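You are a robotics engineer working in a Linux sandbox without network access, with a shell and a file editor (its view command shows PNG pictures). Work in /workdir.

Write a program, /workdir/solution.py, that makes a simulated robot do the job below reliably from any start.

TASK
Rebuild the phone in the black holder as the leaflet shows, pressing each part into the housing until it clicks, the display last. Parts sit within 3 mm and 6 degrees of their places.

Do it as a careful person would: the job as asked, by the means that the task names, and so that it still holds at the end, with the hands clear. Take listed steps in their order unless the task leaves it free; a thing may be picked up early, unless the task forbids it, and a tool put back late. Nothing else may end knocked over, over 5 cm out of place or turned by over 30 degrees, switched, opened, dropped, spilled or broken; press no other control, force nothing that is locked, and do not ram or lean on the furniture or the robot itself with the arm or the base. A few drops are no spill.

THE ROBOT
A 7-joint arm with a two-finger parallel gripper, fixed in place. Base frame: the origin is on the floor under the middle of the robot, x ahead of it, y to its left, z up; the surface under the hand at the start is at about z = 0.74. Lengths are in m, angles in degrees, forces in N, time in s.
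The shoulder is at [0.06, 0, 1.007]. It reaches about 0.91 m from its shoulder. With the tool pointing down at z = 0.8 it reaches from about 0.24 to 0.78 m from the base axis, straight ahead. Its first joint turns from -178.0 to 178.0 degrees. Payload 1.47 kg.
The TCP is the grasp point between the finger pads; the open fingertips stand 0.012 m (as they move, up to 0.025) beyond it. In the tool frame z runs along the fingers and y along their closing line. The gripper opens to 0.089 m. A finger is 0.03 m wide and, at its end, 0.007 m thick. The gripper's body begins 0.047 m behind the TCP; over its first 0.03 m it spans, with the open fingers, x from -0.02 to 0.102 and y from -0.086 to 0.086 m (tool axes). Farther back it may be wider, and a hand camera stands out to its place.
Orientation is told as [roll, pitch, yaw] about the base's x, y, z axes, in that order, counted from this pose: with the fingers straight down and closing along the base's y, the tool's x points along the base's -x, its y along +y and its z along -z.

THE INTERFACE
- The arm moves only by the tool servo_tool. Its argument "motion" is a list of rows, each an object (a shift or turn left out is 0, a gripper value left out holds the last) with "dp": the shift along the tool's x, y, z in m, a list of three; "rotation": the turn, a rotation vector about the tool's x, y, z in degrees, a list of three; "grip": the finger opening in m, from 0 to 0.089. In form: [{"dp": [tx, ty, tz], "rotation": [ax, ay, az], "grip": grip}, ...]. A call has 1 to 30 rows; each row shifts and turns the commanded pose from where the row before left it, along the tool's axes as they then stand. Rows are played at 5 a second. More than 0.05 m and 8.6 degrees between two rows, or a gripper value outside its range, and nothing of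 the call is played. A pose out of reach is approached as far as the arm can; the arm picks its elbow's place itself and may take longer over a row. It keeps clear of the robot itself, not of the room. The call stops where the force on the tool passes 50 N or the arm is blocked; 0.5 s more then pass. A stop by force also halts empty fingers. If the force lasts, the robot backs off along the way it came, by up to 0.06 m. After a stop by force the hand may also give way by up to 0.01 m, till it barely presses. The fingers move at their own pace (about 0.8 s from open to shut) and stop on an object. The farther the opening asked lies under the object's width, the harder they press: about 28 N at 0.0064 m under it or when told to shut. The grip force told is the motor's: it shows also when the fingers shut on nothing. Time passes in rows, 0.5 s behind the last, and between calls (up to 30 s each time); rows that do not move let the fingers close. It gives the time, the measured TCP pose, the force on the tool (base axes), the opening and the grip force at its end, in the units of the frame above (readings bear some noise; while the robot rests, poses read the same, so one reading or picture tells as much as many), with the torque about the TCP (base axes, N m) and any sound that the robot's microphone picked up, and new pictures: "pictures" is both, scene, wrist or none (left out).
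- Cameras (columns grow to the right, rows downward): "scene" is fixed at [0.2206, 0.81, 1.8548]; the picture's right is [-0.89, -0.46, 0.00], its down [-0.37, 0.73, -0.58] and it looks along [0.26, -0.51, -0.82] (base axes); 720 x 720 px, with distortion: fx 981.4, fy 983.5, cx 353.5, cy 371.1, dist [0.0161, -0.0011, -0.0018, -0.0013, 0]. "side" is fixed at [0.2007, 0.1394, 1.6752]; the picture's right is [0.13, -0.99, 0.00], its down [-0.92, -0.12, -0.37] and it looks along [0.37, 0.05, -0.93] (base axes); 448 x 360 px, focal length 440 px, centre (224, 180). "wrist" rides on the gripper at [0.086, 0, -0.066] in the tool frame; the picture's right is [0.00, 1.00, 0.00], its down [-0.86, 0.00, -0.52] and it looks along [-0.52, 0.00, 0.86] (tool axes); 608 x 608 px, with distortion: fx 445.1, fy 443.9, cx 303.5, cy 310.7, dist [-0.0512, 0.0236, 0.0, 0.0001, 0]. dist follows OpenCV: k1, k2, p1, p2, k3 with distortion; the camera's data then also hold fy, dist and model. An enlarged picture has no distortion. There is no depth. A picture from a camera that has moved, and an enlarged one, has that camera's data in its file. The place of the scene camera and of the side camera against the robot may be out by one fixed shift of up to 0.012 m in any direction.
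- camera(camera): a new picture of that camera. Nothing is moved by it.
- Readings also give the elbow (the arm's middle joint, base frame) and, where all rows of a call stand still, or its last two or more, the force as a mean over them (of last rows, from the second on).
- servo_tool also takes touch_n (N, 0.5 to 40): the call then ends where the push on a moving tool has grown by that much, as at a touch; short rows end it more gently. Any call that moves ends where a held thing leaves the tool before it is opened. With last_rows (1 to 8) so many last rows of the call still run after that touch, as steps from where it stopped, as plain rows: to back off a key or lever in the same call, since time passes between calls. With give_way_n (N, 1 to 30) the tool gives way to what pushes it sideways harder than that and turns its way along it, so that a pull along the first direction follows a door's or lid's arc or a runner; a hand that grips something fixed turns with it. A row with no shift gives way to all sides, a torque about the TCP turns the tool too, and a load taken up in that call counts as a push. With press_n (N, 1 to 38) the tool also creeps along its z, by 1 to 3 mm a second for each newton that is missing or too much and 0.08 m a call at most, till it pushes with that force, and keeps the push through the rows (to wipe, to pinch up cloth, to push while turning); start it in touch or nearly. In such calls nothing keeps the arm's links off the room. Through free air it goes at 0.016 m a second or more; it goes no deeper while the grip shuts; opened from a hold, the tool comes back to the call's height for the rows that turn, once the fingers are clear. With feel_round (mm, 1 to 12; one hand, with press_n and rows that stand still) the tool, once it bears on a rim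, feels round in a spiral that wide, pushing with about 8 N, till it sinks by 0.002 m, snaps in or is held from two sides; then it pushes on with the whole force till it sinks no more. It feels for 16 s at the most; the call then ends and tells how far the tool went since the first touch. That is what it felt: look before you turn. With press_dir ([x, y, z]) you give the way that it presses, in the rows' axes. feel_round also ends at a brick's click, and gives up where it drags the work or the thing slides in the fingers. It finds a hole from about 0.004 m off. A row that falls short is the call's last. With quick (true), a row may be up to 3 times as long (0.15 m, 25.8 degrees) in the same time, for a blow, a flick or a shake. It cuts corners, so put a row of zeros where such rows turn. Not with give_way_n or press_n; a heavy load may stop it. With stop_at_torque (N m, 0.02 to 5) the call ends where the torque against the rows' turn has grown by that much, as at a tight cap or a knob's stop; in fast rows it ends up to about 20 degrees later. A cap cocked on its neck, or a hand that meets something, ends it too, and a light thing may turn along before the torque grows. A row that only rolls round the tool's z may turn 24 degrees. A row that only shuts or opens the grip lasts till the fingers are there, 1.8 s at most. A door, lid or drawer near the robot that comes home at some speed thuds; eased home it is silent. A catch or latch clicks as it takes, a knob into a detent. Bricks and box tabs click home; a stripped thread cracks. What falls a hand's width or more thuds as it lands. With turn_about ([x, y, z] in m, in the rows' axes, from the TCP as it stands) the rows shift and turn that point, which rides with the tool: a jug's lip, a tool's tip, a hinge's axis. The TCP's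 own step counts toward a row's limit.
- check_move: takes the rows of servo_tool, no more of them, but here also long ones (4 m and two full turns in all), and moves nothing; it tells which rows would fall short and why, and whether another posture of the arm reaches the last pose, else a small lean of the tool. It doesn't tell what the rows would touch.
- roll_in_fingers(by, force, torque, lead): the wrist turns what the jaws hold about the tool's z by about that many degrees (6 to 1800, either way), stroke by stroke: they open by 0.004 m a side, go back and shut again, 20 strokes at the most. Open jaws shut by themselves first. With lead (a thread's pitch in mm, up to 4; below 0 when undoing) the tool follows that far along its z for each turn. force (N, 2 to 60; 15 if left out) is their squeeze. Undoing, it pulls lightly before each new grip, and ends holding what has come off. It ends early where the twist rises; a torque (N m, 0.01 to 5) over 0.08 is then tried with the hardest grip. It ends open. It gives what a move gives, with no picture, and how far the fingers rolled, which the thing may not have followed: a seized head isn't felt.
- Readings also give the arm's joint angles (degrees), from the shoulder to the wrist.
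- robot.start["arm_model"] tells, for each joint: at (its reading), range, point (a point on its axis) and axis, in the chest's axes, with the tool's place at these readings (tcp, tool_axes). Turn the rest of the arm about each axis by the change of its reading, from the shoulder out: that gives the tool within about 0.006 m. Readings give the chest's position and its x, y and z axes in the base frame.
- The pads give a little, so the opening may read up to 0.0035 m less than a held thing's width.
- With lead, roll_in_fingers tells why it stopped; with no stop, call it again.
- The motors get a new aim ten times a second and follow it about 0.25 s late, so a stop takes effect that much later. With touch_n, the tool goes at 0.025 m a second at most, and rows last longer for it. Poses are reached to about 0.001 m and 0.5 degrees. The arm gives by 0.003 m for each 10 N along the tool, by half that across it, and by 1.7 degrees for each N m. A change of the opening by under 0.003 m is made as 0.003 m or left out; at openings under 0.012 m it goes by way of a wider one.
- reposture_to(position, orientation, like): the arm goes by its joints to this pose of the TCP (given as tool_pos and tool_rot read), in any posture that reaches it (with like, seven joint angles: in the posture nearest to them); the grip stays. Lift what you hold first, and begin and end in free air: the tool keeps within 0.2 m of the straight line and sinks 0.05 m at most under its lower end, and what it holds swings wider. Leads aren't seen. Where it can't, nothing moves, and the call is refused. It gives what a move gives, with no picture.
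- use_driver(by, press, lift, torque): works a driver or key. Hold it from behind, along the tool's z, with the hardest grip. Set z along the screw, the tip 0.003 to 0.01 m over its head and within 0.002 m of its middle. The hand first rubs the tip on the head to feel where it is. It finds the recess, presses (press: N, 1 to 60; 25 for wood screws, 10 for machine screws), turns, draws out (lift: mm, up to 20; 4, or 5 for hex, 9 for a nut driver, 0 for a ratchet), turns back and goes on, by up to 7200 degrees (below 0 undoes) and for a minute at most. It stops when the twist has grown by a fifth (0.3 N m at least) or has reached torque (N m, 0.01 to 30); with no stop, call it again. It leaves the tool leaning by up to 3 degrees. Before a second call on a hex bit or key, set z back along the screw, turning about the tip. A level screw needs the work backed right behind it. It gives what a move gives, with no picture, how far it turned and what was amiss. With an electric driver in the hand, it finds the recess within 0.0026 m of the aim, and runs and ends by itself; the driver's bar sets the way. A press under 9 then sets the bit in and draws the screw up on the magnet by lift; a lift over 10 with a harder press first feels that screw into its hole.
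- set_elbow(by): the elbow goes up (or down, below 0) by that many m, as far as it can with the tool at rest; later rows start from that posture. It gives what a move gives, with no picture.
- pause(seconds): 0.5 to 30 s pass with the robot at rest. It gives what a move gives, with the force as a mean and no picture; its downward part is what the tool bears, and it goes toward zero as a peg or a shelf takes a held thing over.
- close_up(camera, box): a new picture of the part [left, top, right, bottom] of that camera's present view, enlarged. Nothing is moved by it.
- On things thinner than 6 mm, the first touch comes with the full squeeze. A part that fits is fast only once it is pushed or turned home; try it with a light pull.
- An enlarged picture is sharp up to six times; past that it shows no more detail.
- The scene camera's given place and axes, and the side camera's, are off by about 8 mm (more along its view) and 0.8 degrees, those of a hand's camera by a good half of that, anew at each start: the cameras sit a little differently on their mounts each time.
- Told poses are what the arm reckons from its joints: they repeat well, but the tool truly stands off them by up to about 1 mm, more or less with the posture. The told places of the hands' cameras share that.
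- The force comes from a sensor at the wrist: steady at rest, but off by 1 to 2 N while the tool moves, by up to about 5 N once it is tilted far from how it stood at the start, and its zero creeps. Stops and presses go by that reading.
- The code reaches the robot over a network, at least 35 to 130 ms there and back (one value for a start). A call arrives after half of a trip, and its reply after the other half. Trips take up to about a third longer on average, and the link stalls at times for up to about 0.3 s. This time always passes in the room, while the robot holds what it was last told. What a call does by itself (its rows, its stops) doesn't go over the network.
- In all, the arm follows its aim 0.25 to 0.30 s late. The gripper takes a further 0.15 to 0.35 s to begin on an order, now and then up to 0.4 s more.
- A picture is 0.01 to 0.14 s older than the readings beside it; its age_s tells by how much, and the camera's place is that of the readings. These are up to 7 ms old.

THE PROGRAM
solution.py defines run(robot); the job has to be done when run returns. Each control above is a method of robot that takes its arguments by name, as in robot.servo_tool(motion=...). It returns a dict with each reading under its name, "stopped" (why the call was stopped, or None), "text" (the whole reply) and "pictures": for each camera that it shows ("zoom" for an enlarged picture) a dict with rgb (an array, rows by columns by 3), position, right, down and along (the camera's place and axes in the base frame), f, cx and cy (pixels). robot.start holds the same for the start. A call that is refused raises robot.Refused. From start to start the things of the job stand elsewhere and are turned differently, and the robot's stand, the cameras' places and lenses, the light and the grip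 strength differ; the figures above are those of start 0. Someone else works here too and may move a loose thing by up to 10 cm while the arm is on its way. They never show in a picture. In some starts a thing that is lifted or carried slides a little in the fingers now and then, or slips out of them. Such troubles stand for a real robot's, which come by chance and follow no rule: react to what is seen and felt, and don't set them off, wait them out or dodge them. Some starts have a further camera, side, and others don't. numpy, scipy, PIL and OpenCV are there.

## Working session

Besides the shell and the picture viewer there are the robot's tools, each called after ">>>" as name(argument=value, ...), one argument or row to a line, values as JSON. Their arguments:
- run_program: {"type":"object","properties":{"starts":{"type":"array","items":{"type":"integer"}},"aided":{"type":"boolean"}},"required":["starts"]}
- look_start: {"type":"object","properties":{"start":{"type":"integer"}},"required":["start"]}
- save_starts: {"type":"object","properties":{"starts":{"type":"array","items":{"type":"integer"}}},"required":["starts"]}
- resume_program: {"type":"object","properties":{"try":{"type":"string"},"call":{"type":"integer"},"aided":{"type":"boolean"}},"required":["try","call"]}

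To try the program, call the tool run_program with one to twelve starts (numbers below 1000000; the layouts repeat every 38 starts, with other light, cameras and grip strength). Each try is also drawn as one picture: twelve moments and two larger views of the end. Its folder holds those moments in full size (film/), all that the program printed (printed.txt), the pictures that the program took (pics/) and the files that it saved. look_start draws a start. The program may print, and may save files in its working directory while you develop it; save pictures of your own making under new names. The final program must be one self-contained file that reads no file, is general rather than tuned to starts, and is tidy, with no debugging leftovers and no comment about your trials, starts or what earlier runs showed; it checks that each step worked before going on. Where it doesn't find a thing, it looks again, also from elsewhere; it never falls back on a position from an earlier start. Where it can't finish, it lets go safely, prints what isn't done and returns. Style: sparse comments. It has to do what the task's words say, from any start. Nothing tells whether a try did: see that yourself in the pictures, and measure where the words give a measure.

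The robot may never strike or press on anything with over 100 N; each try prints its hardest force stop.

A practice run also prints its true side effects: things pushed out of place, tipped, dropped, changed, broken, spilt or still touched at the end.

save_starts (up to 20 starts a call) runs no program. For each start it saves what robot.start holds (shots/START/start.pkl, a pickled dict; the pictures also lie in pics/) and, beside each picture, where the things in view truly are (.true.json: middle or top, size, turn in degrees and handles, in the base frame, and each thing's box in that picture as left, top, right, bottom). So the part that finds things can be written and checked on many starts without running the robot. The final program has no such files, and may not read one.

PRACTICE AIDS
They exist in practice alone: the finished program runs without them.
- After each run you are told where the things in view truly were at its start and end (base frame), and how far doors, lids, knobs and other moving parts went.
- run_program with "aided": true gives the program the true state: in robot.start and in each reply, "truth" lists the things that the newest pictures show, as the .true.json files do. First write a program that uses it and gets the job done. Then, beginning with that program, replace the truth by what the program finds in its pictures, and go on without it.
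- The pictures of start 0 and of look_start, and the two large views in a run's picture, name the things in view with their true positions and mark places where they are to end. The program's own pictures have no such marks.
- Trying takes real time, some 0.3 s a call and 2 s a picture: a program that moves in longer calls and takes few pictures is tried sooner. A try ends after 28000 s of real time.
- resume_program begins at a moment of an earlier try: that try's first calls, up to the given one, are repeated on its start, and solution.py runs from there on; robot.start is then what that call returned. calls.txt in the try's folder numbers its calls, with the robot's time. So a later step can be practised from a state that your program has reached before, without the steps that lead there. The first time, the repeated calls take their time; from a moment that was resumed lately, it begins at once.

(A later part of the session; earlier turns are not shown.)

```bash
cd /workdir && cat src/d_hand.py src/e_bench.py
```

```text
# ---------------------------------------------------------------- the arm

DOWN = turn(y=180)
SHOULDER = np.array([60.0, 0.0, 1007.0])
FINGER = 14.5  # half a fingertip's width
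BODY = lattice([-20, 108], range(-60, 61, 10), [-47])  # the lower edges of the gripper's body


def tip_length(opening):
    """How far the fingertips stand beyond the TCP at this opening."""
    return np.interp(opening, [0, 10, 20, 32, 45, 60, 75, 89], [23.6, 24.4, 24.5, 24.1, 22.8, 20.5, 16.6, 11.6])


def fingertips(pose, opening, wider=0.0):
    """Points on the ends and lower edges of the fingers, from this opening to a wider one."""
    ys = np.arange(opening / 2 + 1, (opening + wider) / 2 + 8.5, 1.2)
    ends = lattice(np.linspace(-FINGER, FINGER, 21), [*ys, *-ys], [0])
    edges = lattice([-FINGER, FINGER], [*ys, *-ys], range(-16, 0, 2))
    return apply(pose @ shift(z=tip_length(opening)), np.r_[ends, edges])


def lowest(pose, opening):
    half = opening / 2 + 8
    return apply(pose, lattice([-FINGER, FINGER], [-half, half], [tip_length(opening)]))[:, 2].min()


def azimuth(point):
    return heading(point[:2] - SHOULDER[:2])


def lean_of(pose):
    """The turn that takes straight down to the tool's axis."""
    axis = np.cross([0, 0, -1], pose[:3, 2])
    return axis / max(norm(axis), 1e-9) * tilt_of(pose)


def twist_of(pose):
    """The wrist's turn: 0 with the hand camera on the far side, near 180 at the last joint's ends."""
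    return wrap(yaw_of(turn(*-lean_of(pose)) @ pose) - azimuth(pose[:3, 3]))


def to_polar(pose):
    point = pose[:3, 3]
    return np.r_[azimuth(point), norm(point[:2] - SHOULDER[:2]), point[2], twist_of(pose), lean_of(pose)]


def from_polar(bearing, radius, z, twist, *lean):
    point = apply(lying(*SHOULDER[:2], z, bearing), [radius, 0, 0])
    return shift(*point) @ turn(*lean) @ turn(z=bearing + twist) @ turn(x=180)


def strain(pose):
    """A cost that rises toward the ends of the arm's reach and of the wrist's turn, and toward a straight wrist."""
    axis = pose[:3, 2]
    wrist = pose[:3, 3] - 247 * axis - SHOULDER
    across = wrist - wrist @ axis * axis
    wrist -= 76 * across / max(norm(across), 1)
    stretch, twist = norm(wrist), abs(twist_of(pose))
    dip = 0.22 + np.arccos(min((stretch ** 2 + 351 ** 2 - 298 ** 2) / (702 * stretch), 1)) - np.arcsin(wrist[2] / stretch)
    bend = -axis @ np.r_[np.sin(dip) * wrist[:2] / norm(wrist[:2]), np.cos(dip)]
    return (5 * max(stretch - 632, 0) + 150 * max(0.25 - bend, 0)
            + 5 * max(twist + tilt_of(pose) - 163, 0) + 0.05 * max(twist - 100, 0) + 0.002 * twist)


class Hand:
    def __init__(self, robot):
        self.robot = robot
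        self.clicks = 0
        self.note(robot.start)
        self.aim = self.pose.copy()
        self.chance = np.random.default_rng(0)

    def note(self, reply):
        self.pose = shift(*np.multiply(reply["tool_pos"], 1000.0))
        self.pose[:3, :3] = Rotation.from_euler("xyz", reply["tool_rot"], degrees=True).as_matrix() @ DOWN[:3, :3]
        self.opening = reply["grip_width"] * 1000.0
        self.squeeze = reply["finger_force"]
        self.tip = lowest(self.pose, self.opening)
        self.force = np.array(reply.get("mean force", reply["ft_force"]), float)
        self.joints = reply["joint angles"]
        self.stopped = reply["stopped"]
        self.clicks += str(reply.get("heard")).count("snap")
        log_reply(self, reply)  #DEV

    def play(self, poses, grip=None, **options):
        """Runs through the poses, one a row. Returns whether it got to the end."""
        for first in range(0, len(poses), 30):
            rows, last = [], self.aim
            for pose in poses[first:first + 30]:
                v = to_vector(inv(last) @ pose)
                rows.append({"dp": (v[:3] / 1000).tolist(), "rotation": v[3:].tolist()})
                last = pose
            if grip is not None and first == 0:
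                rows[0]["grip"] = float(np.clip(grip, 0, 88.8)) / 1000
            self.note(self.robot.servo_tool(motion=rows, **options))
            if self.stopped:
                way = last[:3, 3] - self.aim[:3, 3]
                way /= max(norm(way), 1e-9)
                last = shift(*way * (way @ (self.pose[:3, 3] - self.aim[:3, 3]))) @ self.aim
            off, angle = gap(last, self.pose)
            arrived = off < 2 + 0.8 * norm(self.force) and angle < 1.5 + 0.1 * norm(self.force)
            self.aim = last if arrived and "press_n" not in options else self.pose.copy()
            if self.stopped or off > 6 + 0.8 * norm(self.force) or angle > 5:
                return False
        return True

    def line(self, goal, step=40.0, start=None):
        """Rows toward the goal, round the base and never across the last joint's end."""
        a, b = to_polar(self.aim if start is None else start), to_polar(goal)
        d = b - a
        length = norm([np.radians(d[0]) * max(a[1], b[1]), d[1], d[2]])
        count = int(max(length / step, (abs(d[0] + d[3]) + norm(d[4:])) / 8)) + 1
        return [from_polar(*v) for v in np.linspace(a, b, count + 1)[1:]]

    def move(self, goal, step=40.0, **options):
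        return self.play(self.line(goal, step), **options)

    def settle(self, goal, across=1.0, up=1.0, grip=None):
        """Comes to rest at goal. The arm stops a little off by chance, so it steps back and tries again."""
        way = self.line(goal, 20)
        for _ in range(10):
            if not self.play(way + [goal] * 2, grip):
                return False
            miss = self.pose[:3, 3] - goal[:3, 3]
            self.aim = self.aim @ from_vector(to_vector(inv(self.aim) @ self.pose) * np.repeat([0.5, 0.25], 3))
            if norm(miss[:2]) < across and abs(miss[2]) < up and gap(goal, self.pose)[1] < 0.6:
                break
            way, grip = [shift(z=2) @ goal @ from_vector(self.chance.uniform(-1, 1, 6) * [1.5, 1.2, 1, 0.7, 0.7, 0.7]), goal], None
        return True

    def grip(self, opening):
        self.play([self.aim] * 3, grip=opening)

    def feel_down(self, distance, force=2):
        """Sinks slowly. Returns whether it touched something."""
        self.move(shift(z=-distance) @ self.aim, 1, touch_n=force)
        return bool(self.stopped)

    def push(self, limit, done):
        """Pushes down ever harder until done() or the limit, easing the sideways force, and lets up again."""
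        start = self.aim
        for _ in range(15):
            if done() or norm(self.force) > limit or not self.play([shift(*0.15 * self.force[:2], -3) @ self.aim] * 3):
                break
        log("push", to_vector(inv(start) @ self.pose), self.force, done())  #DEV
        self.play([start, shift(z=4) @ start])

    def rise(self, distance, step=20):
        self.move(shift(z=distance) @ self.aim, step)

    def raise_elbow(self):
        if abs(self.joints[2]) > 25:
            self.note(self.robot.set_elbow(by=0.2))
            self.aim = self.pose.copy()

    def untangle(self):
        if abs(self.joints[2]) > 75 or abs(self.joints[4]) > 110:
            self.rise(max(SHOULDER[2] - 60 - self.aim[2, 3], 0), 40)
            self.face(azimuth(self.pose[:3, 3]))

    def face(self, bearing):
        """Takes up a plain posture, elbow up, high over the table."""
        goal = from_polar(bearing, 400, SHOULDER[2] + 50, 0, 0, 0, 0)
        angles = Rotation.from_matrix((goal @ DOWN)[:3, :3]).as_euler("xyz", degrees=True)
        self.note(self.robot.reposture_to(position=(goal[:3, 3] / 1000).tolist(), orientation=angles.tolist(),
                                          like=[float(bearing), 10, 0, 100, 0, 70, 0]))
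        self.aim = goal


# ---------------------------------------------------------------- the bench

# Something that stands on the table: the pose of its top and its size.
Block = namedtuple("Block", "pose w h")
PLATE_HEIGHT, POST_HEIGHT, TRAY_HEIGHT, PEDESTAL_HEIGHT, TRAVEL_HEIGHT = 14, 20.6, 4, 12, 42
PLATE_TINT = (0.9, 1.0, 1.1)
HOLDER_SHAPE = [(0, 0, PLATE_HEIGHT, HOLDER.w, HOLDER.h), *[(0, y, POST_HEIGHT, 22, 6) for y in (-67, 67)],
                *[(x, y, POST_HEIGHT, 6, 19) for x in (-33, 33) for y in (-30.5, 30.5)]]
HOUSING_SHAPE = [(0, 0, 3.1, 60, 128), *[(x, 0, 5.2, 1.7, 128) for x in (-29.15, 29.15)],
                 *[(0, y, 5.2, 60, 1.7) for y in (-63.15, 63.15)]]


def level(pose):
    return lying(*pose[:3, 3], yaw_of(pose))


def block_of(part, pose):
    return Block(lying(*pose[:2, 3], part.corners(pose)[:, 2].max(), yaw_of(pose)), part.w, part.h)


def block_round(points, z):
    (x, y), (w, h), yaw = cv2.minAreaRect(np.float32(points[:, :2]))
    return Block(lying(x, y, z, yaw), w, h)


def corners_of(block):
    return apply(block.pose, lattice([-block.w / 2, block.w / 2], [-block.h / 2, block.h / 2], [0]))


def beyond(block, points):
    return outside_by(apply(inv(block.pose), points), 0, 0, block.w, block.h, 0)


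def blobs(mask, thinnest, least):
    """The connected areas of a mask, the largest first."""
    mask = cv2.morphologyEx(np.uint8(mask), cv2.MORPH_OPEN, np.ones((thinnest, thinnest), np.uint8))
    labels = cv2.connectedComponents(mask)[1]
    sizes = np.bincount(labels.ravel())
    return [labels == k for k in np.argsort(-sizes) if k and sizes[k] > least]


def blue_areas(view, plane, size, scale):
    rgb, clear, points = from_above(view, plane, size, size, scale)
    blue = (likeness(rgb)["blue"] > 0.7) & clear & (rgb[..., 2] > 85) & (norm(points[..., :2] - SHOULDER[:2]) < 920)
    return [points[area] for area in blobs(blue, int(10 * scale), 4000 * scale ** 2)]


class Bench:
    """What the robot has seen of the table, and the safe ways over it."""

    def __init__(self, robot, hand):
        self.robot, self.hand = robot, hand
        self.lens = View(robot.start["pictures"]["wrist"])
        self.camera = inv(hand.pose) @ self.lens.told
        self.mount, self.gain = np.eye(4), np.ones(3)
        self.table, self.doubt = 740.0, 4.0
        self.holder = self.phone = self.overview = self.unknown = self.hint = None
        self.trays, self.pedestals, self.unnamed, self.tried, self.fitted, self.places = [], [], [], [], [], {}

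    # ------------------------------------------------------------ getting about

    def blocks(self, without=None):
        blocks = self.trays + self.pedestals + self.unnamed
        blocks += [block_of(part, pose) for part, pose in self.places.items() if part is not without]
        blocks += [block_of(part, self.seat(part)) for part in self.fitted]
        for pose, shape in ((self.holder, HOLDER_SHAPE), (self.phone, HOUSING_SHAPE)):
            blocks += [Block(pose @ shift(x, y, z), w, h) for x, y, z, w, h in shape if pose is not None]
        return blocks

    def ground(self, points, without=None):
        return np.max([np.where(beyond(block, points) < 0.5, block.pose[2, 3], self.table) for block in self.blocks(without)], 0)

    def floor(self, part, pose):
        """The height of what is known to be under the middle of a part."""
        return self.ground(apply(pose, lattice([-2, 2], [-2, 2], [0])), part).max()

    def could_lie(self, part, pose):
        """Whether a part that seems to be at this pose is neither sunk in nor afloat."""
        floor, doubt = self.floor(part, pose), 4 + norm(pose[:3, 3] - self.lens.pose[:3, 3]) / 100
        return part.big or floor - doubt < pose[2, 3] < max(floor, self.table + PEDESTAL_HEIGHT) + doubt + 4

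    def relief(self, pose, without):
        """A quick way to tell how far points near this pose would sink into the ground."""
        corner = pose[:3, 3] - 80
        heights = self.ground(corner + lattice(range(161), range(161), [0]), without).reshape(161, 161)
        return lambda points: (heights[tuple(np.clip(np.rint(points - corner).astype(int), 0, 160).T[:2])] - points[:, 2]).max()

    def seat(self, part):
        phone = self.holder @ shift(z=PLATE_HEIGHT) if self.phone is None else self.phone
        return phone @ shift(*SEATS.get(part, ()))

    def clear_patch(self, radius):
        options = []
        for spot in apply(self.holder, lattice(range(-160, 161, 20), range(-260, -79, 20), [0])):
            rgb, clear, points = from_above(self.overview, shift(*spot), 2 * radius, 2 * radius, 0.3)
            near = norm(points - spot) < radius
            cost = rgb[near].std(0).mean() + 30 * (1 - clear[near].mean()) + 20 * (self.ground(points[near]).max() - self.table)
            cost += 0.1 * norm(spot - self.holder[:3, 3]) + 0.1 * max(420 - norm(spot[:2] - SHOULDER[:2]), 0)
            options.append((cost, tuple(spot)))
        return min(options)[1]

    def chart(self):
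        """Maps how far each point lies beyond the holder and the trays, where tall things may stand."""
        known = np.zeros((600, 600), np.uint8)
        for block in self.trays + [block_of(HOLDER, self.holder)]:
            cv2.fillConvexPoly(known, cv2.convexHull(np.int32(np.r_[corners_of(block), [SHOULDER]][:, :2] / 4 + 300)), 1)
        known = cv2.morphologyEx(known, cv2.MORPH_CLOSE, cv2.getStructuringElement(cv2.MORPH_ELLIPSE, (45, 45)))
        self.unknown = 4 * cv2.distanceTransform(1 - known, cv2.DIST_L2, 5)

    def overhang(self, pose, opening):
        """How much higher the gripper's body would have to be to clear a leaning leaflet wherever it stood."""
        if self.unknown is None:
            return 0.0
        half = 48 + opening / 2
        body = apply(pose, [*lattice([-25, 25], [-half, half], [-47]), (108, -50, -47), (108, 50, -47), (-50, 0, -250)])
        columns, rows = np.int32(body[:, :2] / 4 + 300).T
        return max((self.table + np.minimum(2 * self.unknown[rows, columns], 290) - body[:, 2]).max(), 0.0)

    def drawn_back(self, pose, opening):
        for _ in range(30):
            if self.overhang(pose, opening):
                way = apply(self.holder, [0, -120, 0])[:2] - pose[:2, 3]
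                pose = shift(*way * 12 / max(norm(way), 12)) @ pose
        return pose

    def go(self, goal, grip=None, load=None):
        """Travels over the parts to the goal, slowly and low with a load (its corners); beyond the known area it feels its way."""
        hand = self.hand
        opening = max(hand.opening, grip or 0)
        if load is None:
            hand.untangle()
            step, height, load = 40, self.table + TRAVEL_HEIGHT, [(0, 0, tip_length(20))]
        else:
            step, height = 25, max(block.pose[2, 3] for block in self.blocks()) + 7

        def raised(pose):
            low = min(lowest(pose, hand.opening), apply(pose, load)[:, 2].min())
            return shift(z=max(height + min(self.overhang(pose, opening), 30) - low, 0)) @ pose

        ends = [raised(hand.aim), raised(goal)]
        inner = [self.drawn_back(pose, opening) for pose in ends]
        stops = [hand.aim, ends[0], inner[0]] + [raised(self.drawn_back(pose, opening)) for pose in hand.line(inner[1], step - 1, inner[0])]
        legs = [hand.line(b, step, a) for a, b in zip(stops, stops[1:])]
        done = gap(hand.aim, ends[0])[0] < 0.1 or hand.play(legs[0])
        done = done and hand.play(sum(legs[1:], []), grip)
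        hand.raise_elbow()
        if done and inner[1] is not ends[1]:
            done = hand.play(hand.line(ends[1], 5) + hand.line(goal, 5, ends[1]), touch_n=6)
        if not (done and hand.settle(goal, 1.5, 1.5)):
            raise Trouble("the hand did not get where it was going")

    # ------------------------------------------------------------ looking

    def look(self, points):
        """A picture from the hand, enlarged to these points, with the fingers masked."""
        hand = self.hand
        self.lens.pose = hand.pose @ self.camera @ self.mount
        size = len(self.lens.rgb)
        uv = np.clip(self.lens.project(points), 0, size)
        side = int(np.clip(np.ptp(uv, axis=0).max(), size / 6 + 1, size))
        left, top = np.clip((uv.min(0) + uv.max(0) - side) / 2, 0, size - side).astype(int).tolist()
        reply = self.robot.close_up(camera="wrist", box=[left, top, left + side, top + side])
        view = View(reply["pictures"]["zoom"], self.mount, self.gain)
        tip, half = tip_length(hand.opening), hand.opening / 2
        doubt = self.doubt
        for sign in (-1, 1):
            view.hide(apply(hand.pose, lattice([-16 - doubt, 16 + doubt], [sign * (half - doubt), sign * (half + 10 + doubt)], [tip - 40, tip + doubt])))
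            view.hide(apply(hand.pose, lattice([-14, 20 + doubt], [sign * half, sign * (half + 20 + doubt)], [tip - 80, tip - 20])))
            view.hide(apply(hand.pose, lattice([-14, 22 + doubt], [sign * half, sign * (half + 45)], [tip - 80, tip - 45])))
        log_view(view, reply)  #DEV
        return view

    def aim_camera(self, point, distance, twist, lean):
        """Goes where the hand camera has the point at this distance, a little above the picture's middle."""
        bearing = azimuth(point)
        pose = from_polar(bearing, 0, 0, twist, *apply(turn(z=bearing), [0, -lean, 0]))
        pose = shift(*point - apply(pose @ self.camera, [0, -0.1 * distance, distance])) @ pose
        while strain(pose) > 10 and to_polar(pose)[1] > 400:
            pose = from_polar(*to_polar(pose) - 10 * np.eye(7)[1])
        self.go(self.drawn_back(pose, 89), grip=89)

    def overlook(self, point, height=450):
        """Looks straight down on the point."""
        radius = np.clip(norm(point[:2] - SHOULDER[:2]), 430, 800)
        self.aim_camera(apply(lying(*SHOULDER[:2], self.table, azimuth(point)), [radius, 0, 0]), height, 0, 28)

    def look_round(self, point, radius):
        return self.look(lattice([-radius, 0, radius], [-radius, 0, radius], [0]) @ turn(z=azimuth(point))[:3, :3].T + [*point[:2], self.table])

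    def sight(self, part, guess, radius, freedom=None, least=0.35):
        """The pose of the part if a new picture shows it within radius of the guess, else None."""
        freedom = freedom or (FREE if part.big else RAISED)
        view = self.look(part.corners(guess, radius + 3))
        log_case("sight", (part.name, part.w, part.thick, len(part.marks)), guess, radius, freedom)  #DEV
        found = [examine(view, part, guess, freedom)]
        if found[0].quality < 0.7 and radius > 4:
            others = [hit.pose for hit in candidates(view, part, level(guess), radius, 2)]
            found += [examine(view, part, pose, freedom) for pose in others + [found[0].pose @ turn(z=180)] * part.big]
        log("sight", part, [(round(float(f.quality), 2), to_vector(inv(guess) @ f.pose)) for f in found])  #DEV
        found = [f for f in found if f.quality > least and abs(f.pose[2, 3] - guess[2, 3]) < 30]
        return max(found, key=lambda f: f.quality).pose if found else None

    def scan(self, point, radius, parts, within=None):
        """Searches round the point for the parts that are missing, and checks each find in an enlarged picture."""
        view = self.look_round(point, radius)
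        if within:
            view.clear &= view.covered(corners_of(within))
            for part, pose in self.places.items():
                view.hide(part.corners(pose, 3))
        for part, pose in self.finds(view, point, radius, parts, 0.5):
            self.places[part] = pose
            view.hide(part.corners(pose, 3))
        return view

    def finds(self, view, point, radius, parts, least):
        plane = lying(*point[:2], self.table + PEDESTAL_HEIGHT - 2, yaw_of(self.holder))
        log_case("scan", [p.name for p in parts], plane, radius)  #DEV
        hits = [(*hit, part) for part in parts if part not in self.places
                for hit in candidates(view, FROM_AFAR.get(part, part), plane, radius, 2 if part.big else 6)]
        for score, guess, part in sorted(hits, key=lambda hit: -hit[0]):
            look = FROM_AFAR.get(part, part)
            if part not in self.places and score > least:
                pose = self.sight(look, guess, 5, least=0.75 if look.overturned else 0.6)
                if pose is not None and self.could_lie(part, pose):
                    yield part, pose

    def is_upright(self, part, pose):
        """Whether a part whose outline was found at this pose shows its marks after all."""
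        look = FROM_AFAR.get(part, part)
        return any(self.sight(look, pose @ turn(z=yaw), 4, FREE, 0.6) is not None for yaw in (0, 180))

    def lose(self, part):
        self.hint = self.places.pop(part)[:3, 3]

    def locate(self, part):
        """Returns the part, or its wrong face if it has turned over. A missing one is sought all over the bench."""
        faces = WRONG_FACES[part]
        for face in [part, *faces]:
            if face in self.places:
                return face
        first = [tray.pose[:3, 3] for tray in self.trays] if self.hint is None else [self.hint]
        around = apply(self.holder, lattice([-400, -200, 0, 200, 400], [-200, 0, 200], [0]))
        for spot in first + sorted(around, key=lambda spot: norm(spot - [*first, self.holder[:3, 3]][0])):
            self.overlook(spot)
            radius = 280 if part.big else 150
            view = self.look_round(spot, radius)
            for face, pose in itertools.chain(self.finds(view, spot, radius, [part], 0.25), self.finds(view, spot, radius, faces, 0.7)):
                # A plain face is easily mistaken, so each find is tried only once.
                if face is part or all(norm(pose[:2, 3] - point) > 2.5 for point in self.tried):
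                    if face in faces[:1] and self.is_upright(part, pose):
                        face = part
                    self.places[face] = pose
                    self.tried.append(pose[:2, 3])
                    self.unnamed = [block for block in self.unnamed if beyond(block, pose[:3, 3]) > face.radius]
                    log("found", face, face.thick, to_vector(pose))  #DEV
                    return face
        self.tried = []
        raise Lost(f"the {part} is nowhere to be seen")

    # ------------------------------------------------------------ the first survey

    def find_holder(self):
        areas = blue_areas(View(self.robot.start["pictures"]["scene"]), shift(300, 0, self.table), 1800, 0.4)
        spots = [np.concatenate(areas).mean(0)] if areas else []
        spots += [apply(lying(*SHOULDER[:2], 0, bearing), [560, 0, 0]) for bearing in (0, 35, -35, -70, 70, -105, 105)]
        for spot in spots:
            self.hand.face(azimuth(spot))
            self.overlook(spot + apply(turn(z=azimuth(spot)), [40, 0, 0]), 480)
            self.overview = self.look_round(spot, 500)
            for hit in candidates(self.overview, HOLDER, lying(*spot[:2], self.table, 0), 280, 2):
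                self.holder = self.sight(HOLDER, hit.pose, 10)
                if self.holder is not None:
                    return
        raise Trouble("the holder is nowhere to be seen")

    def calibrate(self):
        """Finds how the camera sits on the hand and its colour cast, from views of the holder and one touch of its plate."""
        hand, shots, casts, touches = self.hand, [], [], []

        def errors(x):
            mount, holder = from_vector(x[:6]), lying(*x[6:])
            off = [to_vector(inv(holder) @ told @ mount @ seen) / np.repeat([0.4, 0.2], 3) for told, seen in shots]
            height = [((shots[k][0] @ mount @ shots[k][1])[2, 3] + PLATE_HEIGHT - z) / 0.05 for k, z in touches]
            return np.r_[np.ravel(off), height, x[:6] / np.repeat([6, 0.7], 3)]

        def shoot():
            view = self.look(HOLDER.corners(self.holder, 15))
            guesses = [hit.pose for hit in search(view, HOLDER, level(self.holder), 25, [-3, 0, 3], 0.6)] + [self.holder]
            best = max((examine(view, HOLDER, guess, FREE) for guess in guesses), key=lambda f: f.quality)
            if best.quality > 0.6:
                shots.append((view.told, inv(view.pose) @ best.pose))
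                rgb, clear, _ = from_above(view, best.pose @ shift(z=PLATE_HEIGHT), 90, 130, 0.5)
                casts.append((np.median(rgb[clear], 0) + 1) / self.gain / PLATE_TINT)
            log("shot", best.quality, to_vector(best.pose))  #DEV
            return best.quality > 0.6

        def solve():
            x = least_squares(errors, np.r_[to_vector(self.mount), self.holder[:3, 3], yaw_of(self.holder)], loss="soft_l1").x
            self.mount, self.holder = from_vector(x[:6]), lying(*x[6:])
            self.gain = np.mean(casts) / np.mean(casts, 0)
            log("gain", self.gain)  #DEV
            log("mount", x, errors(x)[:-6])  #DEV

        for twist, lean, distance in ((0, 25, 260), (-95, 0, 230), (95, 0, 230), (60, 0, 260), (-60, 0, 260), (0, 10, 300)):
            if len(shots) < 3:
                self.aim_camera(self.holder[:3, 3], distance, twist, lean)
                if shoot():
                    solve()
        self.table = self.holder[2, 3]
        self.scan(self.holder[:3, 3], 110, [BATTERY])
        spots = [self.holder @ lying(0, y, PLATE_HEIGHT + tip_length(0), 90) @ turn(x=180) for y in (0, -20, -40, 20)]
        for pose in sorted(spots, key=lambda p: self.ground(fingertips(p, 0, 10)).max()):
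            self.go(shift(z=22) @ pose, grip=0)
            hand.move(shift(z=6) @ pose, 3, touch_n=3)
            touched = hand.stopped or hand.feel_down(14)
            tip = hand.tip
            hand.rise(8)
            hand.grip(89)
            if touched and abs(tip - lowest(pose, 0)) < 4 and shoot():
                touches.append((len(shots) - 1, tip))
                break
        if len(shots) < 4 or not touches:
            raise Trouble("the hand camera could not be calibrated")
        solve()
        self.table, self.doubt = self.holder[2, 3], 0.4

    def survey_tray(self, point):
        self.overlook(point)
        view = self.scan(point, 310, [HOUSING, BOARD, BATTERY, DISPLAY])
        plane = shift(*point[:2], self.table + TRAY_HEIGHT)
        areas = blue_areas(view, plane, 560, 0.6)
        if not areas:
            return
        tray = block_round(min(areas, key=lambda area: norm(area.mean(0) - point)), plane[2, 3])
        self.trays.append(tray)
        view = self.scan(tray.pose[:3, 3], 165, [part for part in SEATS if not part.big], tray)
        rgb, clear, points = from_above(view, tray.pose @ shift(z=10), tray.w - 16, tray.h - 16, 1)
        other = clear & (likeness(rgb)["blue"] < 0.2)
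        self.unnamed += [block_round(points[area], self.table + PEDESTAL_HEIGHT + 3) for area in blobs(other, 3, 30)]
        log("tray", to_vector(tray.pose), tray[1:], [(to_vector(b.pose), b[1:]) for b in self.unnamed])  #DEV

    def survey(self):
        self.find_holder()
        self.calibrate()
        self.overview.pose = self.overview.told @ self.mount
        for area in blue_areas(self.overview, self.holder @ shift(z=TRAY_HEIGHT), 900, 0.5)[:2]:
            self.survey_tray(area.mean(0))
        if HOUSING in self.places:
            # The battery's pedestal stands beside the housing; when bare it is blue on blue.
            self.pedestals.append(Block(level(self.places[HOUSING]) @ shift(-84.5, 8), 31, 80))
        self.chart()
        log("places", {part: to_vector(pose) for part, pose in self.places.items()})  #DEV
```

```bash
cd /workdir && cat src/f_job.py
```

```text
# ---------------------------------------------------------------- grasps

# facing: where the hand camera points, in the part's frame; offset: along that way; pitch: the lean about the
# closing line; roll: the share of the part's sideways tilt that the hand follows; slack: the spare opening.
Style = namedtuple("Style", "facing offset pitch roll slack")
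Grasp = namedtuple("Grasp", "style tool width opening slant")

DEPTH = 4.3  # how far the fingertips pass a part's top
STEEP = 60  # the greatest pitch
PROUD = 1.3  # how far a part stands out before it clicks
# These are pressed with the fingertips along the phone, the others across it, clear of the holder's posts.
LENGTHWISE = (HOUSING, BOARD, BATTERY, SHIELD, DISPLAY)


def grasp_at(part, pose, style):
    width = part.w if style.facing % 180 else part.h
    frame = pose @ turn(z=style.facing)
    ahead, side = frame[:3, 0], frame[:3, 1]
    slope = np.degrees(np.arcsin(side[2]))
    axes = turn(z=heading(side) - 90) @ turn(x=180 + style.roll * slope) @ turn(y=style.pitch)
    slant = np.arcsin(axes[:3, 2] @ ahead)
    # A slanted pad bears near its lower corner only.
    lead = np.sign(slant) * min(FINGER, 1 / max(np.tan(abs(slant)), 0.01)) - 1.5 * np.sin(slant)
    corner = apply(inv(axes) @ frame, lattice([style.offset - lead], [-width / 2, width / 2], [part.thick - DEPTH]))
    sides = apply(inv(axes) @ frame, lattice([style.offset], [-width / 2, width / 2], [0, part.thick]))[:, 1]
    width = np.ptp(sides)
    tool = axes @ shift(corner[:, 0].mean() + FINGER * np.sign(slant), sides.mean(), corner[:, 2].max() - tip_length(width))
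    return Grasp(style, tool, width, min(width + style.slack, 88.8), slant)


def bite(grasp, short):
    """How much of the pads meets the part if the fingers stop this much short; slanted pads reach lower."""
    return DEPTH - max(short, 0) - 1.9 * np.cos(grasp.slant) ** 2


def seating(bench, part, hold, width, sink):
    """The cost and the turn of the easiest way to lay a part that is held so into its place."""
    options = []
    for yaw in range(0, 360, part.period or 90):
        tool = bench.seat(part) @ turn(z=yaw) @ hold
        along = abs(tool[:3, 1] @ bench.holder[:3, 0]) > 0.7
        cost = strain(tool) + 3 * bench.overhang(tool, width + 25) + 2 * max(sink(fingertips(tool, width, 4)), 0)
        options.append((cost + 3 * (along != (part in LENGTHWISE)), yaw))
    return min(options)


def parking_cost(part):
    return 80 if part.thin else 30


def plan_grasp(bench, part, failed, direct):
    """The best way to take the part; direct asks for one that needs no new grip to fit it or to turn it over."""
    pose, options = bench.places[part], []
    for facing in (0, 90, 180, 270):
        length, width = (part.h, part.w) if facing % 180 else (part.w, part.h)
        end = max(length / 2 - 4, 0) * (part.period > 0)
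        offsets = np.linspace(-27, 27, 7) if length > 70 else {-end, 0, end}
        rolls = (1, 0.5, 0) if tilt_of(pose) > 4 else [1]
        for style in itertools.product([facing] * (width < 84), offsets, range(-42, STEEP + 1, 6), rolls, (10, 5)):
            style = Style(*style)
            cost = (0.15 if length > 70 else 1) * abs(style.offset + end * part.overturned)
            cost += 0.3 * abs(style.pitch) + 6 * (1 - style.roll) + 3 * (style.slack < 10) + 4 * (width > 70)
            cost += sum(40 / (1 + abs(style.offset - f.offset) / 10 + abs(style.pitch - f.pitch) / 30) for f in failed if f.facing == facing)
            options.append((cost, style))
    sink, sink_at_seat = bench.relief(pose, part), bench.relief(bench.seat(part), part)
    best = np.inf, None
    for cost, style in sorted(options):
        if cost >= best[0]:
            break
        grasp = grasp_at(part, pose, style)
        body = apply(grasp.tool, BODY)[:, 2].min()
        cost += strain(grasp.tool) + 0.15 * bench.overhang(grasp.tool, grasp.opening) + 5 * max(bench.table + 26 - body, 0)
        eye = apply(inv(pose) @ grasp.tool, bench.camera[:3, 3])
        cost += 100 * max(0.5 - eye[2] / norm(eye), 0)
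        if cost < best[0]:
            short = max(sink(fingertips(grasp.tool, grasp.width, grasp.opening - grasp.width)), 0)
            cost += 6 * short + 25 * max(1.5 - bite(grasp, short), 0)
            if part.overturned:
                cost += 2 * parking_cost(part) * (style.pitch < STEEP or part.big and grasp.width < 70)
            elif direct and cost < best[0]:
                straight = seating(bench, part, inv(pose) @ shift(z=short) @ grasp.tool, grasp.width, sink_at_seat)[0]
                cost += min(straight if style.roll == 1 else np.inf, parking_cost(part))
            best = min(best, (cost, style))
    log("plan", part, best, to_vector(pose))  #DEV
    return grasp_at(part, pose, best[1])


# ---------------------------------------------------------------- the job

class Job:
    def __init__(self, robot):
        self.robot = robot
        self.hand = Hand(robot)
        self.bench = Bench(robot, self.hand)
        self.held = self.width = self.hold = None
        self.failed, self.clicks, self.misplaced = [], 0, False

    # ------------------------------------------------------------ taking and carrying

    def held_pose(self):
        return self.hand.pose @ inv(self.hold)

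    def mark_let_go(self):
        part, pose = self.held, level(self.held_pose())
        self.bench.places[part] = lying(*pose[:2, 3], self.bench.floor(part, pose), yaw_of(pose))
        self.held, self.misplaced = None, False

    def check_hold(self):
        part = self.held
        if self.hand.opening < self.width - 2.5 or self.hand.squeeze < 1:
            self.mark_let_go()
            if not self.at_seat(part, 3):
                self.bench.lose(part)
            raise Trouble(f"the {part} slipped out")

    def at_seat(self, part, within):
        bench = self.bench
        return not part.overturned and norm(bench.places[part][:2, 3] - bench.seat(part)[:2, 3]) < within

    def carry(self, goal):
        try:
            self.bench.go(goal, load=self.held.corners(inv(self.hold)))
        finally:
            self.check_hold()

    def release(self, slack):
        self.mark_let_go()
        self.hand.grip(self.width + slack)
        self.hand.rise(12, 6)

    def find_height(self, part, pose, style):
        """Corrects the height of a part that lies flat: by touch if it is small and free (None if it isn't felt), else by what it lies on."""
        hand, bench = self.hand, self.bench
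        floor = bench.floor(part, pose)
        if not part.big:
            tool = grasp_at(part, pose, style).tool
            tool = shift(z=max(pose[2, 3], floor) + part.thick - lowest(tool, 0)) @ tool
            tips = fingertips(tool, 0, 2)
            if (bench.ground(tips, part) - floor <= tips[:, 2] - tips[:, 2].min() + part.thick / 2).all():
                hand.settle(shift(z=8) @ tool, 2, 2, grip=0)
                touched = hand.feel_down(16)
                felt = hand.tip - part.thick
                log("touch", felt - pose[2, 3], felt - floor)  #DEV
                hand.rise(6)
                return bench.lens.at_height(level(pose), felt) if touched and felt > floor - 3 else None
        return bench.lens.at_height(level(pose), floor) if -6 < pose[2, 3] - floor < 3 else pose

    def approach(self, part, direct):
        """Stands over the part, checks that it is still there, and returns the grasp to use."""
        hand, bench = self.hand, self.bench
        grasp = plan_grasp(bench, part, self.failed, direct)
        self.failed.append(grasp.style)
        bench.go(shift(z=29) @ grasp.tool, grip=grasp.opening + 20)
        pose = bench.sight(part, bench.places[part], 15, least=0.5)
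        if pose is not None and tilt_of(pose) < (1.5 if part.big else 5):
            pose = self.find_height(part, pose, grasp.style)
        if pose is None or not bench.could_lie(part, pose):
            bench.lose(part)
            raise Trouble(f"the {part} is not where it was seen")
        bench.places[part] = pose
        grasp = plan_grasp(bench, part, self.failed[:-1], direct)
        self.failed[-1] = grasp.style
        if gap(hand.aim, grasp.tool)[1] > 8 or norm(hand.aim[:2, 3] - grasp.tool[:2, 3]) > 10:
            bench.go(shift(z=25) @ grasp.tool, grip=grasp.opening)
        return grasp

    def pick(self, part, direct=True):
        """Lifts the part. Returns the pitch of the grasp and whether the part sits squarely in the fingers."""
        hand, bench = self.hand, self.bench
        grasp = self.approach(part, direct)
        pose = bench.places[part]
        flat = not part.big and tilt_of(pose) < 5
        hand.settle(shift(*10.5 * pose[:3, 2]) @ grasp.tool, grip=grasp.opening)
        hand.grip(grasp.opening)
        seen = bench.sight(part, pose, 4, LEVEL if flat else FREE)
        if seen is None or gap(seen, pose)[0] > 7:
            raise Trouble(f"the {part} is no longer where it was")
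        pose = bench.places[part] = seen
        grasp = grasp_at(part, pose, grasp.style)
        hand.settle(shift(*7.5 * pose[:3, 2]) @ grasp.tool, 0.7, 2)
        if hand.move(grasp.tool, 1, touch_n=2.5):
            hand.settle(grasp.tool, 0.6, 0.6)
        purchase = bite(grasp, hand.pose[2, 3] - grasp.tool[2, 3])
        log("depth", DEPTH - hand.pose[2, 3] + grasp.tool[2, 3], purchase, hand.force)  #DEV
        if purchase < -1:
            raise Trouble(f"something is in the fingers' way at the {part}")
        if purchase < 1.5:
            hand.play([shift(z=-1) @ hand.aim] * 2)
        hand.grip(grasp.width - 3)
        if part.big and purchase > 1.5:
            hand.grip(grasp.width - 6.2)
        self.held, self.width, self.hold = part, grasp.width, inv(pose) @ hand.pose
        hand.rise(15, 6)
        if not part.overturned and part is not BATTERY and tilt_of(pose) < 5 and pose[2, 3] > bench.floor(part, pose) + 4:
            bench.pedestals.append(Block(level(pose), part.w - 3, part.h - 3))
        self.check_hold()
        self.failed.pop()
        del bench.places[part]
        self.look_in_hand()
        return grasp.style.pitch, flat or part.big and grasp.style.roll == 1

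    def look_in_hand(self):
        part, guess = self.held, self.held_pose()
        pose = self.bench.sight(part, guess, *((8, FREE, 0.55) if part.big else (4, LEVEL, 0.33)))
        if pose is not None:
            if not part.big and gap(guess, pose)[1] < 15:
                pose[:3, :3] = guess[:3, :3]
            self.hold = inv(pose) @ self.hand.pose

    def lay_aside(self, attitude):
        """Sets the held part down on a clear patch of the table, tilted by attitude and if possible turned as in the phone."""
        hand, bench, part = self.hand, self.bench, self.held
        hold = attitude @ self.hold
        hold = shift(z=-min(part.corners(attitude)[:, 2].min(), lowest(hold, self.width))) @ hold
        spot = bench.clear_patch(max(part.radius + 5, 55))
        goals = {yaw: lying(*spot, yaw_of(bench.holder) + yaw) @ hold for yaw in range(-180, 180, 15)}

        def cost(yaw):
            body = apply(goals[yaw], BODY)
            return strain(goals[yaw]) + (yaw / 60) ** 2 + 5 * max((bench.ground(body) + 8 - body[:, 2]).max(), 0)

        self.carry(shift(z=22) @ goals[min(goals, key=cost)])
        touched = hand.feel_down(28, 3)
        self.check_hold()
        if not touched:
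            raise Trouble(f"there was nothing to lay the {part} on")
        pose = self.held_pose()
        self.release(6)
        return pose

    def park(self):
        # The fingers are to be level, even if the part is not square in them.
        closing = self.hold[:3, 1]
        self.lay_aside(turn(*np.degrees(np.cross(closing, closing * [1, 1, 0]))))

    def turn_over(self):
        """Gives the held part a quarter turn, sets it down, and tips it on if it then stands on an edge."""
        hand, bench, part = self.hand, self.bench, self.held
        corners = part.corners(self.lay_aside(turn(*-90 * self.hold[:3, 1])))
        bench.lose(part)
        height = np.ptp(corners[:, 2])
        if height > 8:
            frame = lying(*corners.mean(0)[:2], bench.table + height - 2.5 + tip_length(0), heading(hand.pose[:3, 0]))
            tool = min((frame @ lying(-18, 0, 0, yaw) @ turn(x=180) for yaw in (-90, 90)), key=strain)
            bench.go(tool, grip=0)
            hand.move(shift(*(10 + 0.8 * height) * frame[:3, 0]) @ tool, 3, touch_n=4)
            hand.rise(10)

    # ------------------------------------------------------------ fitting

    def watch_phone(self):
        """Finds the phone anew, or the holder while that is empty."""
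        bench = self.bench
        model, guess = (HOLDER, bench.holder) if bench.phone is None else (assembly(bench.fitted), bench.phone)
        view = bench.look(model.corners(guess, 5))
        view.hide(self.held.corners(self.held_pose(), 1))
        fit = max((fit_pose([view], model, guess, RAISED, reach) for reach in (1.2, 3)), key=lambda f: f.agreement)
        log("phone", to_vector(inv(guess) @ fit.pose), fit.agreement, fit.visible)  #DEV
        if fit.agreement > 0.5 and bench.phone is None:
            bench.holder = fit.pose
        elif fit.agreement > 0.5:
            bench.phone = fit.pose

    def lay_in(self):
        hand, bench, part = self.hand, self.bench, self.held
        posts = bench.holder[2, 3] + POST_HEIGHT
        hover = max(8.5 if part is HOUSING else 6, posts + 2 - lowest(bench.seat(part) @ self.hold, self.width))
        self.carry(shift(z=hover + 2) @ bench.seat(part) @ self.hold)
        if part is not DISPLAY:
            self.watch_phone()
        for attempt in range(6):
            self.look_in_hand()
            off = to_vector(inv(bench.seat(part)) @ self.held_pose())
            log("over", off)  #DEV
            if attempt and norm(off[:2]) + np.radians(abs(off[5])) * part.radius < 0.55:
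                break
            hand.settle(shift(z=hover) @ bench.seat(part) @ self.hold, 0.35)
            self.check_hold()
        hand.feel_down(hover + 3)
        self.check_hold()
        log("put", to_vector(inv(bench.seat(part)) @ self.held_pose()))  #DEV
        self.release(4)

    def make_fast(self, part):
        """Checks that a part lies in its place and presses it home. Returns whether that worked."""
        bench = self.bench
        seat = bench.seat(part) @ shift(z=0 if part is HOUSING else PROUD)
        pose = bench.sight(part, seat, 8, FREE if part.big else LEVEL, 0.5 if part.marks else 0.8)
        if pose is None:
            # A small dark part may be there all the same.
            if not part.big and self.press(part):
                return True
            bench.lose(part)
            return False
        bench.places[part] = pose
        off = inv(seat) @ bench.lens.at_height(pose, seat[2, 3])
        askew = abs(wrap(yaw_of(off), part.period)) if part.period else 0
        if norm(off[:2, 3]) > 2.5 or max(askew, tilt_of(off)) > (2 if part is HOUSING else 4 if part.big else 12):
            return False
        return part is HOUSING or self.press(part)

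    def press(self, part):
        """Presses on the part's place with shut fingers. Returns whether the part has clicked."""
        hand, bench = self.hand, self.bench
        facing = 90 if part in LENGTHWISE else 180 * (abs(yaw_of(inv(bench.phone) @ hand.pose)) > 90)
        tool = bench.seat(part) @ lying(-3.7 if part in (LINK, COVER) else 0, 0, part.thick + tip_length(0), facing) @ turn(x=180)
        if gap(hand.aim, tool)[1] > 10:
            bench.go(shift(z=20) @ tool, grip=0)
        hand.settle(shift(z=9) @ tool, grip=0)
        hand.grip(0)
        if hand.feel_down(12) and hand.pose[2, 3] < tool[2, 3] + PROUD + 2:
            log("felt", hand.pose[2, 3] - tool[2, 3])  #DEV
            hand.push(42 if part is DISPLAY else 27, lambda: hand.clicks > self.clicks)
        hand.settle(shift(z=18) @ tool, 2, 2)
        return hand.clicks > self.clicks

    def install(self, part):
        """One attempt at a part. Returns whether it is in."""
        bench = self.bench
        face = bench.locate(part)
        if face is not part:
            if self.pick(face)[0] == STEEP and (self.width > 70 or not face.big):
                self.turn_over()
            else:
                self.park()
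            return False
        if self.misplaced or not self.at_seat(part, 8):
            square = self.pick(part)[1]
            cost, yaw = seating(bench, part, self.hold, self.width, bench.relief(bench.seat(part), part))
            if not square or cost > parking_cost(part):
                self.park()
                return False
            self.hold = turn(z=yaw) @ self.hold
            self.lay_in()
        self.misplaced = not self.make_fast(part)
        if self.misplaced:
            log("TROUBLE misplaced")  #DEV
            print(f"Trying again: the {part} did not go in.")
            return False
        pose = bench.places.pop(part)
        if part is HOUSING:
            bench.phone = level(pose)
        else:
            bench.fitted.append(part)
        return True

    def clear_battery(self):
        """Takes the battery aside if it lies on or next to the holder or another part."""
        bench = self.bench
        battery = bench.locate(BATTERY)
        others = [block_of(HOLDER, bench.holder), *bench.unnamed]
        others += [block_of(part, pose) for part, pose in bench.places.items() if part is not battery]
        points = grid_on(bench.places[battery], battery.w, battery.h, 0.25)
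        if len(bench.places) <= len(SEATS) or min(beyond(block, points).min() for block in others) < 22:
            self.pick(battery, direct=False)
            self.park()
        return True

    # ------------------------------------------------------------ the whole

    def let_go(self):
        if self.held:
            self.hand.feel_down(80, 3)
            self.release(6)
        self.hand.rise(15)
        self.hand.grip(self.hand.opening + 15)

    def persist(self, step, *args):
        self.failed, self.clicks, self.misplaced, self.bench.hint = [], self.hand.clicks, False, None
        patience = 20
        while patience > 0:
            patience -= 1
            try:
                if step(*args):
                    return
            except (Trouble, self.robot.Refused) as trouble:
                print(f"Trying again: {trouble}.")
                log("TROUBLE", trouble)  #DEV
                if "nowhere" in str(trouble) and patience < 15: raise  #DEV
                patience -= 5 * isinstance(trouble, Lost)
                self.let_go()
        raise Trouble("a step kept failing")

    def rebuild(self):
        self.bench.survey()
        checkpoint(self, "survey")  #DEV
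        self.persist(self.clear_battery)
        for part in [HOUSING, *SEATS]:
            checkpoint(self, part.name)  #DEV
            self.persist(self.install, part)

    def withdraw(self):
        self.let_go()
        self.hand.move(shift(z=100) @ self.bench.drawn_back(self.hand.aim, self.hand.opening), touch_n=8)


def run(robot):
    job = Job(robot)
    for step in (job.rebuild, job.withdraw):
        try:
            step()
        except (Trouble, robot.Refused) as trouble:
            print(f"Stopped: {trouble}.")
    left = [HOUSING] * (job.bench.phone is None) + [part for part in SEATS if part not in job.bench.fitted]
    print(f"Not fitted: {', '.join(map(str, left))}." if left else "The phone is rebuilt.")
```

```bash
cd /workdir && cp -r src src_v3 && cat build.py devlog.py inject.py sm.py && python build.py && grep -c inject solution.py; df -h /workdir | tail -1; du -sh runs
```

```text
"""build.py final | build.py [stop=NAME] [state=RUN:NAME] [exp=FILE]"""
import sys,glob,base64,zlib,pickle,re
src=''.join(open(f).read() for f in sorted(glob.glob('src/*.py')))
if sys.argv[1:]==['final']:
    out=''.join(l for l in src.splitlines(True) if '#DEV' not in l)
else:
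    o=dict(a.split('=') for a in sys.argv[1:]); st=''
    if 'state' in o:
        r,n=o['state'].split(':'); raw=open(f'runs/{r}/state_{n}.pkl','rb').read(); st=base64.b64encode(zlib.compress(raw)).decode(); print('resume call',pickle.loads(raw)['n'])
    out=src+open('devlog.py').read()+f"STOP_AT={o.get('stop','').replace('_',' ')!r}\nSTATE={st!r}\n"+(open(o['exp']).read() if 'exp' in o else '')
compile(out,'solution.py','exec'); open('solution.py','w').write(out)

# ---- development only
import pickle, base64, zlib, traceback, os
np.set_printoptions(precision=2, suppress=True, linewidth=250, legacy='1.25')
_LOG = open('log.txt', 'w', buffering=1); _CALLS = open('moves.txt', 'w', buffering=1)
_S = dict(t=0, n=0, pic=0, truth={})
def _r(a):
    if isinstance(a, (float, np.floating)): return round(float(a), 2)
    if isinstance(a, (list, tuple)): return [_r(x) for x in a]
    if isinstance(a, np.ndarray): return _r(a.tolist())
    if isinstance(a, dict): return {k: _r(v) for k, v in a.items()}
    return a
def log(*a): print(f"[{_S['t']:.0f} c{_S['n']} p{_S['pic']}]", *map(_r, a), file=_LOG)
def log_reply(h, r):
    _S['t'] = r['time_s']
    print(f"[{_S['t']} c{_S['n']}]", h.pose[:3, 3], 'tip', round(h.tip, 2), 'tw', round(twist_of(h.pose)), 'F', h.force, 'g', round(h.opening, 1), r['finger_force'], np.round(h.joints).astype(int), r.get('heard', ''), (r['stopped'] or '')[:70], file=_CALLS)
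def log_view(v, r):
    _S['pic'] += 1
    d = {k: x for k, x in v.__dict__.items() if k not in ('rgb', 'blurred', 'clear')}
    d['jpg'] = cv2.imencode('.jpg', np.uint8(v.rgb), [cv2.IMWRITE_JPEG_QUALITY, 97, cv2.IMWRITE_JPEG_SAMPLING_FACTOR, cv2.IMWRITE_JPEG_SAMPLING_FACTOR_444])[1]; d['mask'] = cv2.imencode('.png', v.clear)[1]
    d['truth'] = r.get('truth')
    pickle.dump(d, open(f"v{_S['pic']}.pkl", 'wb'))
def log_case(*a):
    if not os.path.exists(f"c{_S['pic']}.pkl"): pickle.dump(a, open(f"c{_S['pic']}.pkl", 'wb'))
class _Counting:
    def __init__(s, robot): s._r = robot; s.start = robot.start; s.Refused = robot.Refused
    def __getattr__(s, name):
        f = getattr(s._r, name)
        def call(**k):
            _S['n'] += 1
            return f(**k)
        return call
class _Stop(Exception): pass
_ALL = {p.name: p for p in [HOUSING, *SEATS]}
def checkpoint(job, name):
    b = job.bench
    st = {k: v for k, v in b.__dict__.items() if k not in ('robot', 'hand', 'lens', 'overview', 'unknown', 'places', 'fitted', 'trays', 'pedestals', 'unnamed')}
    st.update(trays=[tuple(t) for t in b.trays], blocks=[tuple(t) for t in b.pedestals], unnamed=[tuple(t) for t in b.unnamed], places={p.name: v for p, v in b.places.items() if p.name in _ALL}, fitted=[p.name for p in b.fitted],
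              lens={k: getattr(b.lens, k) for k in ('f', 'centre', 'dist')}, aim=job.hand.aim, n=_S['n'], name=name,
              overview=dict({k: getattr(b.overview, k) for k in ('f', 'centre', 'dist', 'pose')}, jpg=cv2.imencode('.jpg', np.uint8(b.overview.rgb))[1]))
    pickle.dump(st, open('state_' + name.replace(' ', '_') + '.pkl', 'wb'))
    log('=====', name)
    if name == STOP_AT: raise _Stop()
def _restore(robot):
    st = pickle.loads(zlib.decompress(base64.b64decode(STATE)))
    def view(d):
        v = View.__new__(View); v.__dict__.update(d); v.blurred = {}
        v.rgb = np.float32(cv2.imdecode(d['jpg'], 1)) if 'jpg' in d else np.zeros((608, 608, 3), np.float32); v.clear = np.ones((608, 608), np.uint8); return v
    robot.start['pictures'] = {'wrist': dict(rgb=np.zeros((608, 608, 3)), position=[0, 0, 0], right=[1, 0, 0], down=[0, 1, 0], along=[0, 0, 1], f=1, cx=0, cy=0)}
    job = Job(robot); _S['n'] = st.pop('n'); job.hand.aim = st.pop('aim'); name = st.pop('name')
    st.update(trays=[Block(*t) for t in st['trays']], pedestals=[Block(*t) for t in st.pop('blocks')], unnamed=[Block(*t) for t in st.get('unnamed', [])], places={_ALL[k]: v for k, v in st['places'].items()}, fitted=[_ALL[k] for k in st['fitted']], lens=view(st['lens']), overview=view(st['overview']))
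    job.bench.__dict__.update(st); job.bench.chart()
    return job, name
_run = run
def run(robot):
    robot = _Counting(robot)
    try:
        if not STATE: return _run(robot)
        job, name = _restore(robot)
        if 'experiment' in globals(): return experiment(job)
        if name == 'survey': job.persist(job.clear_battery); name = 'housing'
        names = list(_ALL)
        for n in names[names.index(name):]:
            checkpoint(job, n); job.persist(job.install, _ALL[n])
    except _Stop: pass
    except Exception:
        log('CRASH', traceback.format_exc()); print('CRASH',traceback.format_exc()[-150:])

# development only: drops each part once on its way to the phone
_rng = np.random.default_rng(); _done = set(); _lay, _persist = Job.lay_in, Job.persist
def _lay_in(self):
    h, b, part = self.hand, self.bench, self.held
    if part not in _done:
        _done.add(part); up = lambda p: shift(z=b.table + 28 - lowest(p, h.opening)) @ p
        h.move(up(h.aim)); way = h.line(up(b.seat(part) @ self.hold), 25); f = _rng.uniform(0.05, 1.05)
        a, c = to_polar(h.aim), to_polar(way[-1]); h.move(from_polar(*a + (c - a) * min(f, 1)), 25)
        h.grip(self.width + 8); h.move(from_polar(*a + (c - a) * min(f + _rng.uniform(0, .3), 1)), 25); h.grip(self.width - 5)
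        log('INJECT', f); self.check_hold()
    _lay(self)
def _pers(self, step, *args):
    try: _persist(self, step, *args)
    except Trouble as t:
        log('FAILED', t); _print('FAILED', args); self.let_go()
        if args[0] is HOUSING: raise
Job.lay_in, Job.persist = _lay_in, _pers
_print = print
def print(*a, **k):
    if k or 'CRASH' in str(a): _print(*a, **k)
import sys,re,glob
# one line per part that had more than the injected trouble
for d in sorted(glob.glob(f'runs/{sys.argv[1]}*')):
    cur='start'; S={cur:[]}
    for l in open(d+'/log.txt'):
        m=re.match(r'\[\d+ c\d+ p(\d+)\] (.*)',l)
        if not m: continue
        p,w=m.groups()
        if w.startswith('====='): cur=w[6:]; S[cur]=[]
        elif w.startswith('INJECT'): S[cur].append('INJ')
        elif w.startswith('found over'): S[cur].append(p+':back'+re.search(r' ([\d.]+) \[',w)[1])
        elif w.startswith(('TROUBLE','FAILED','CRASH')):
            t=w.replace('TROUBLE ','').replace(cur,'').replace('overturned','o')
            t=re.sub(r'\s+',' ',re.sub(r'\b(the|is|it|was|out|something|in)\b','',t)).strip()[:24]
            if not (S[cur][-1:]==['INJ'] and t=='slipped'): S[cur].append(p+':'+t)
            else: S[cur][-1]='inj'
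    for k,v in S.items():
        if v and v!=['inj']: print(d[9:],k,'|',', '.join(g[0]+(f' x{len(g)}' if len(g)>1 else '') for g in [list(g) for _,g in __import__('itertools').groupby(v,lambda x:x.split(':')[-1])]).replace("fingers' way at",'way').replace('not where seen','gone'))
0
/dev/vda        252G  6.6G   75G   9% /
5.0G	runs
```

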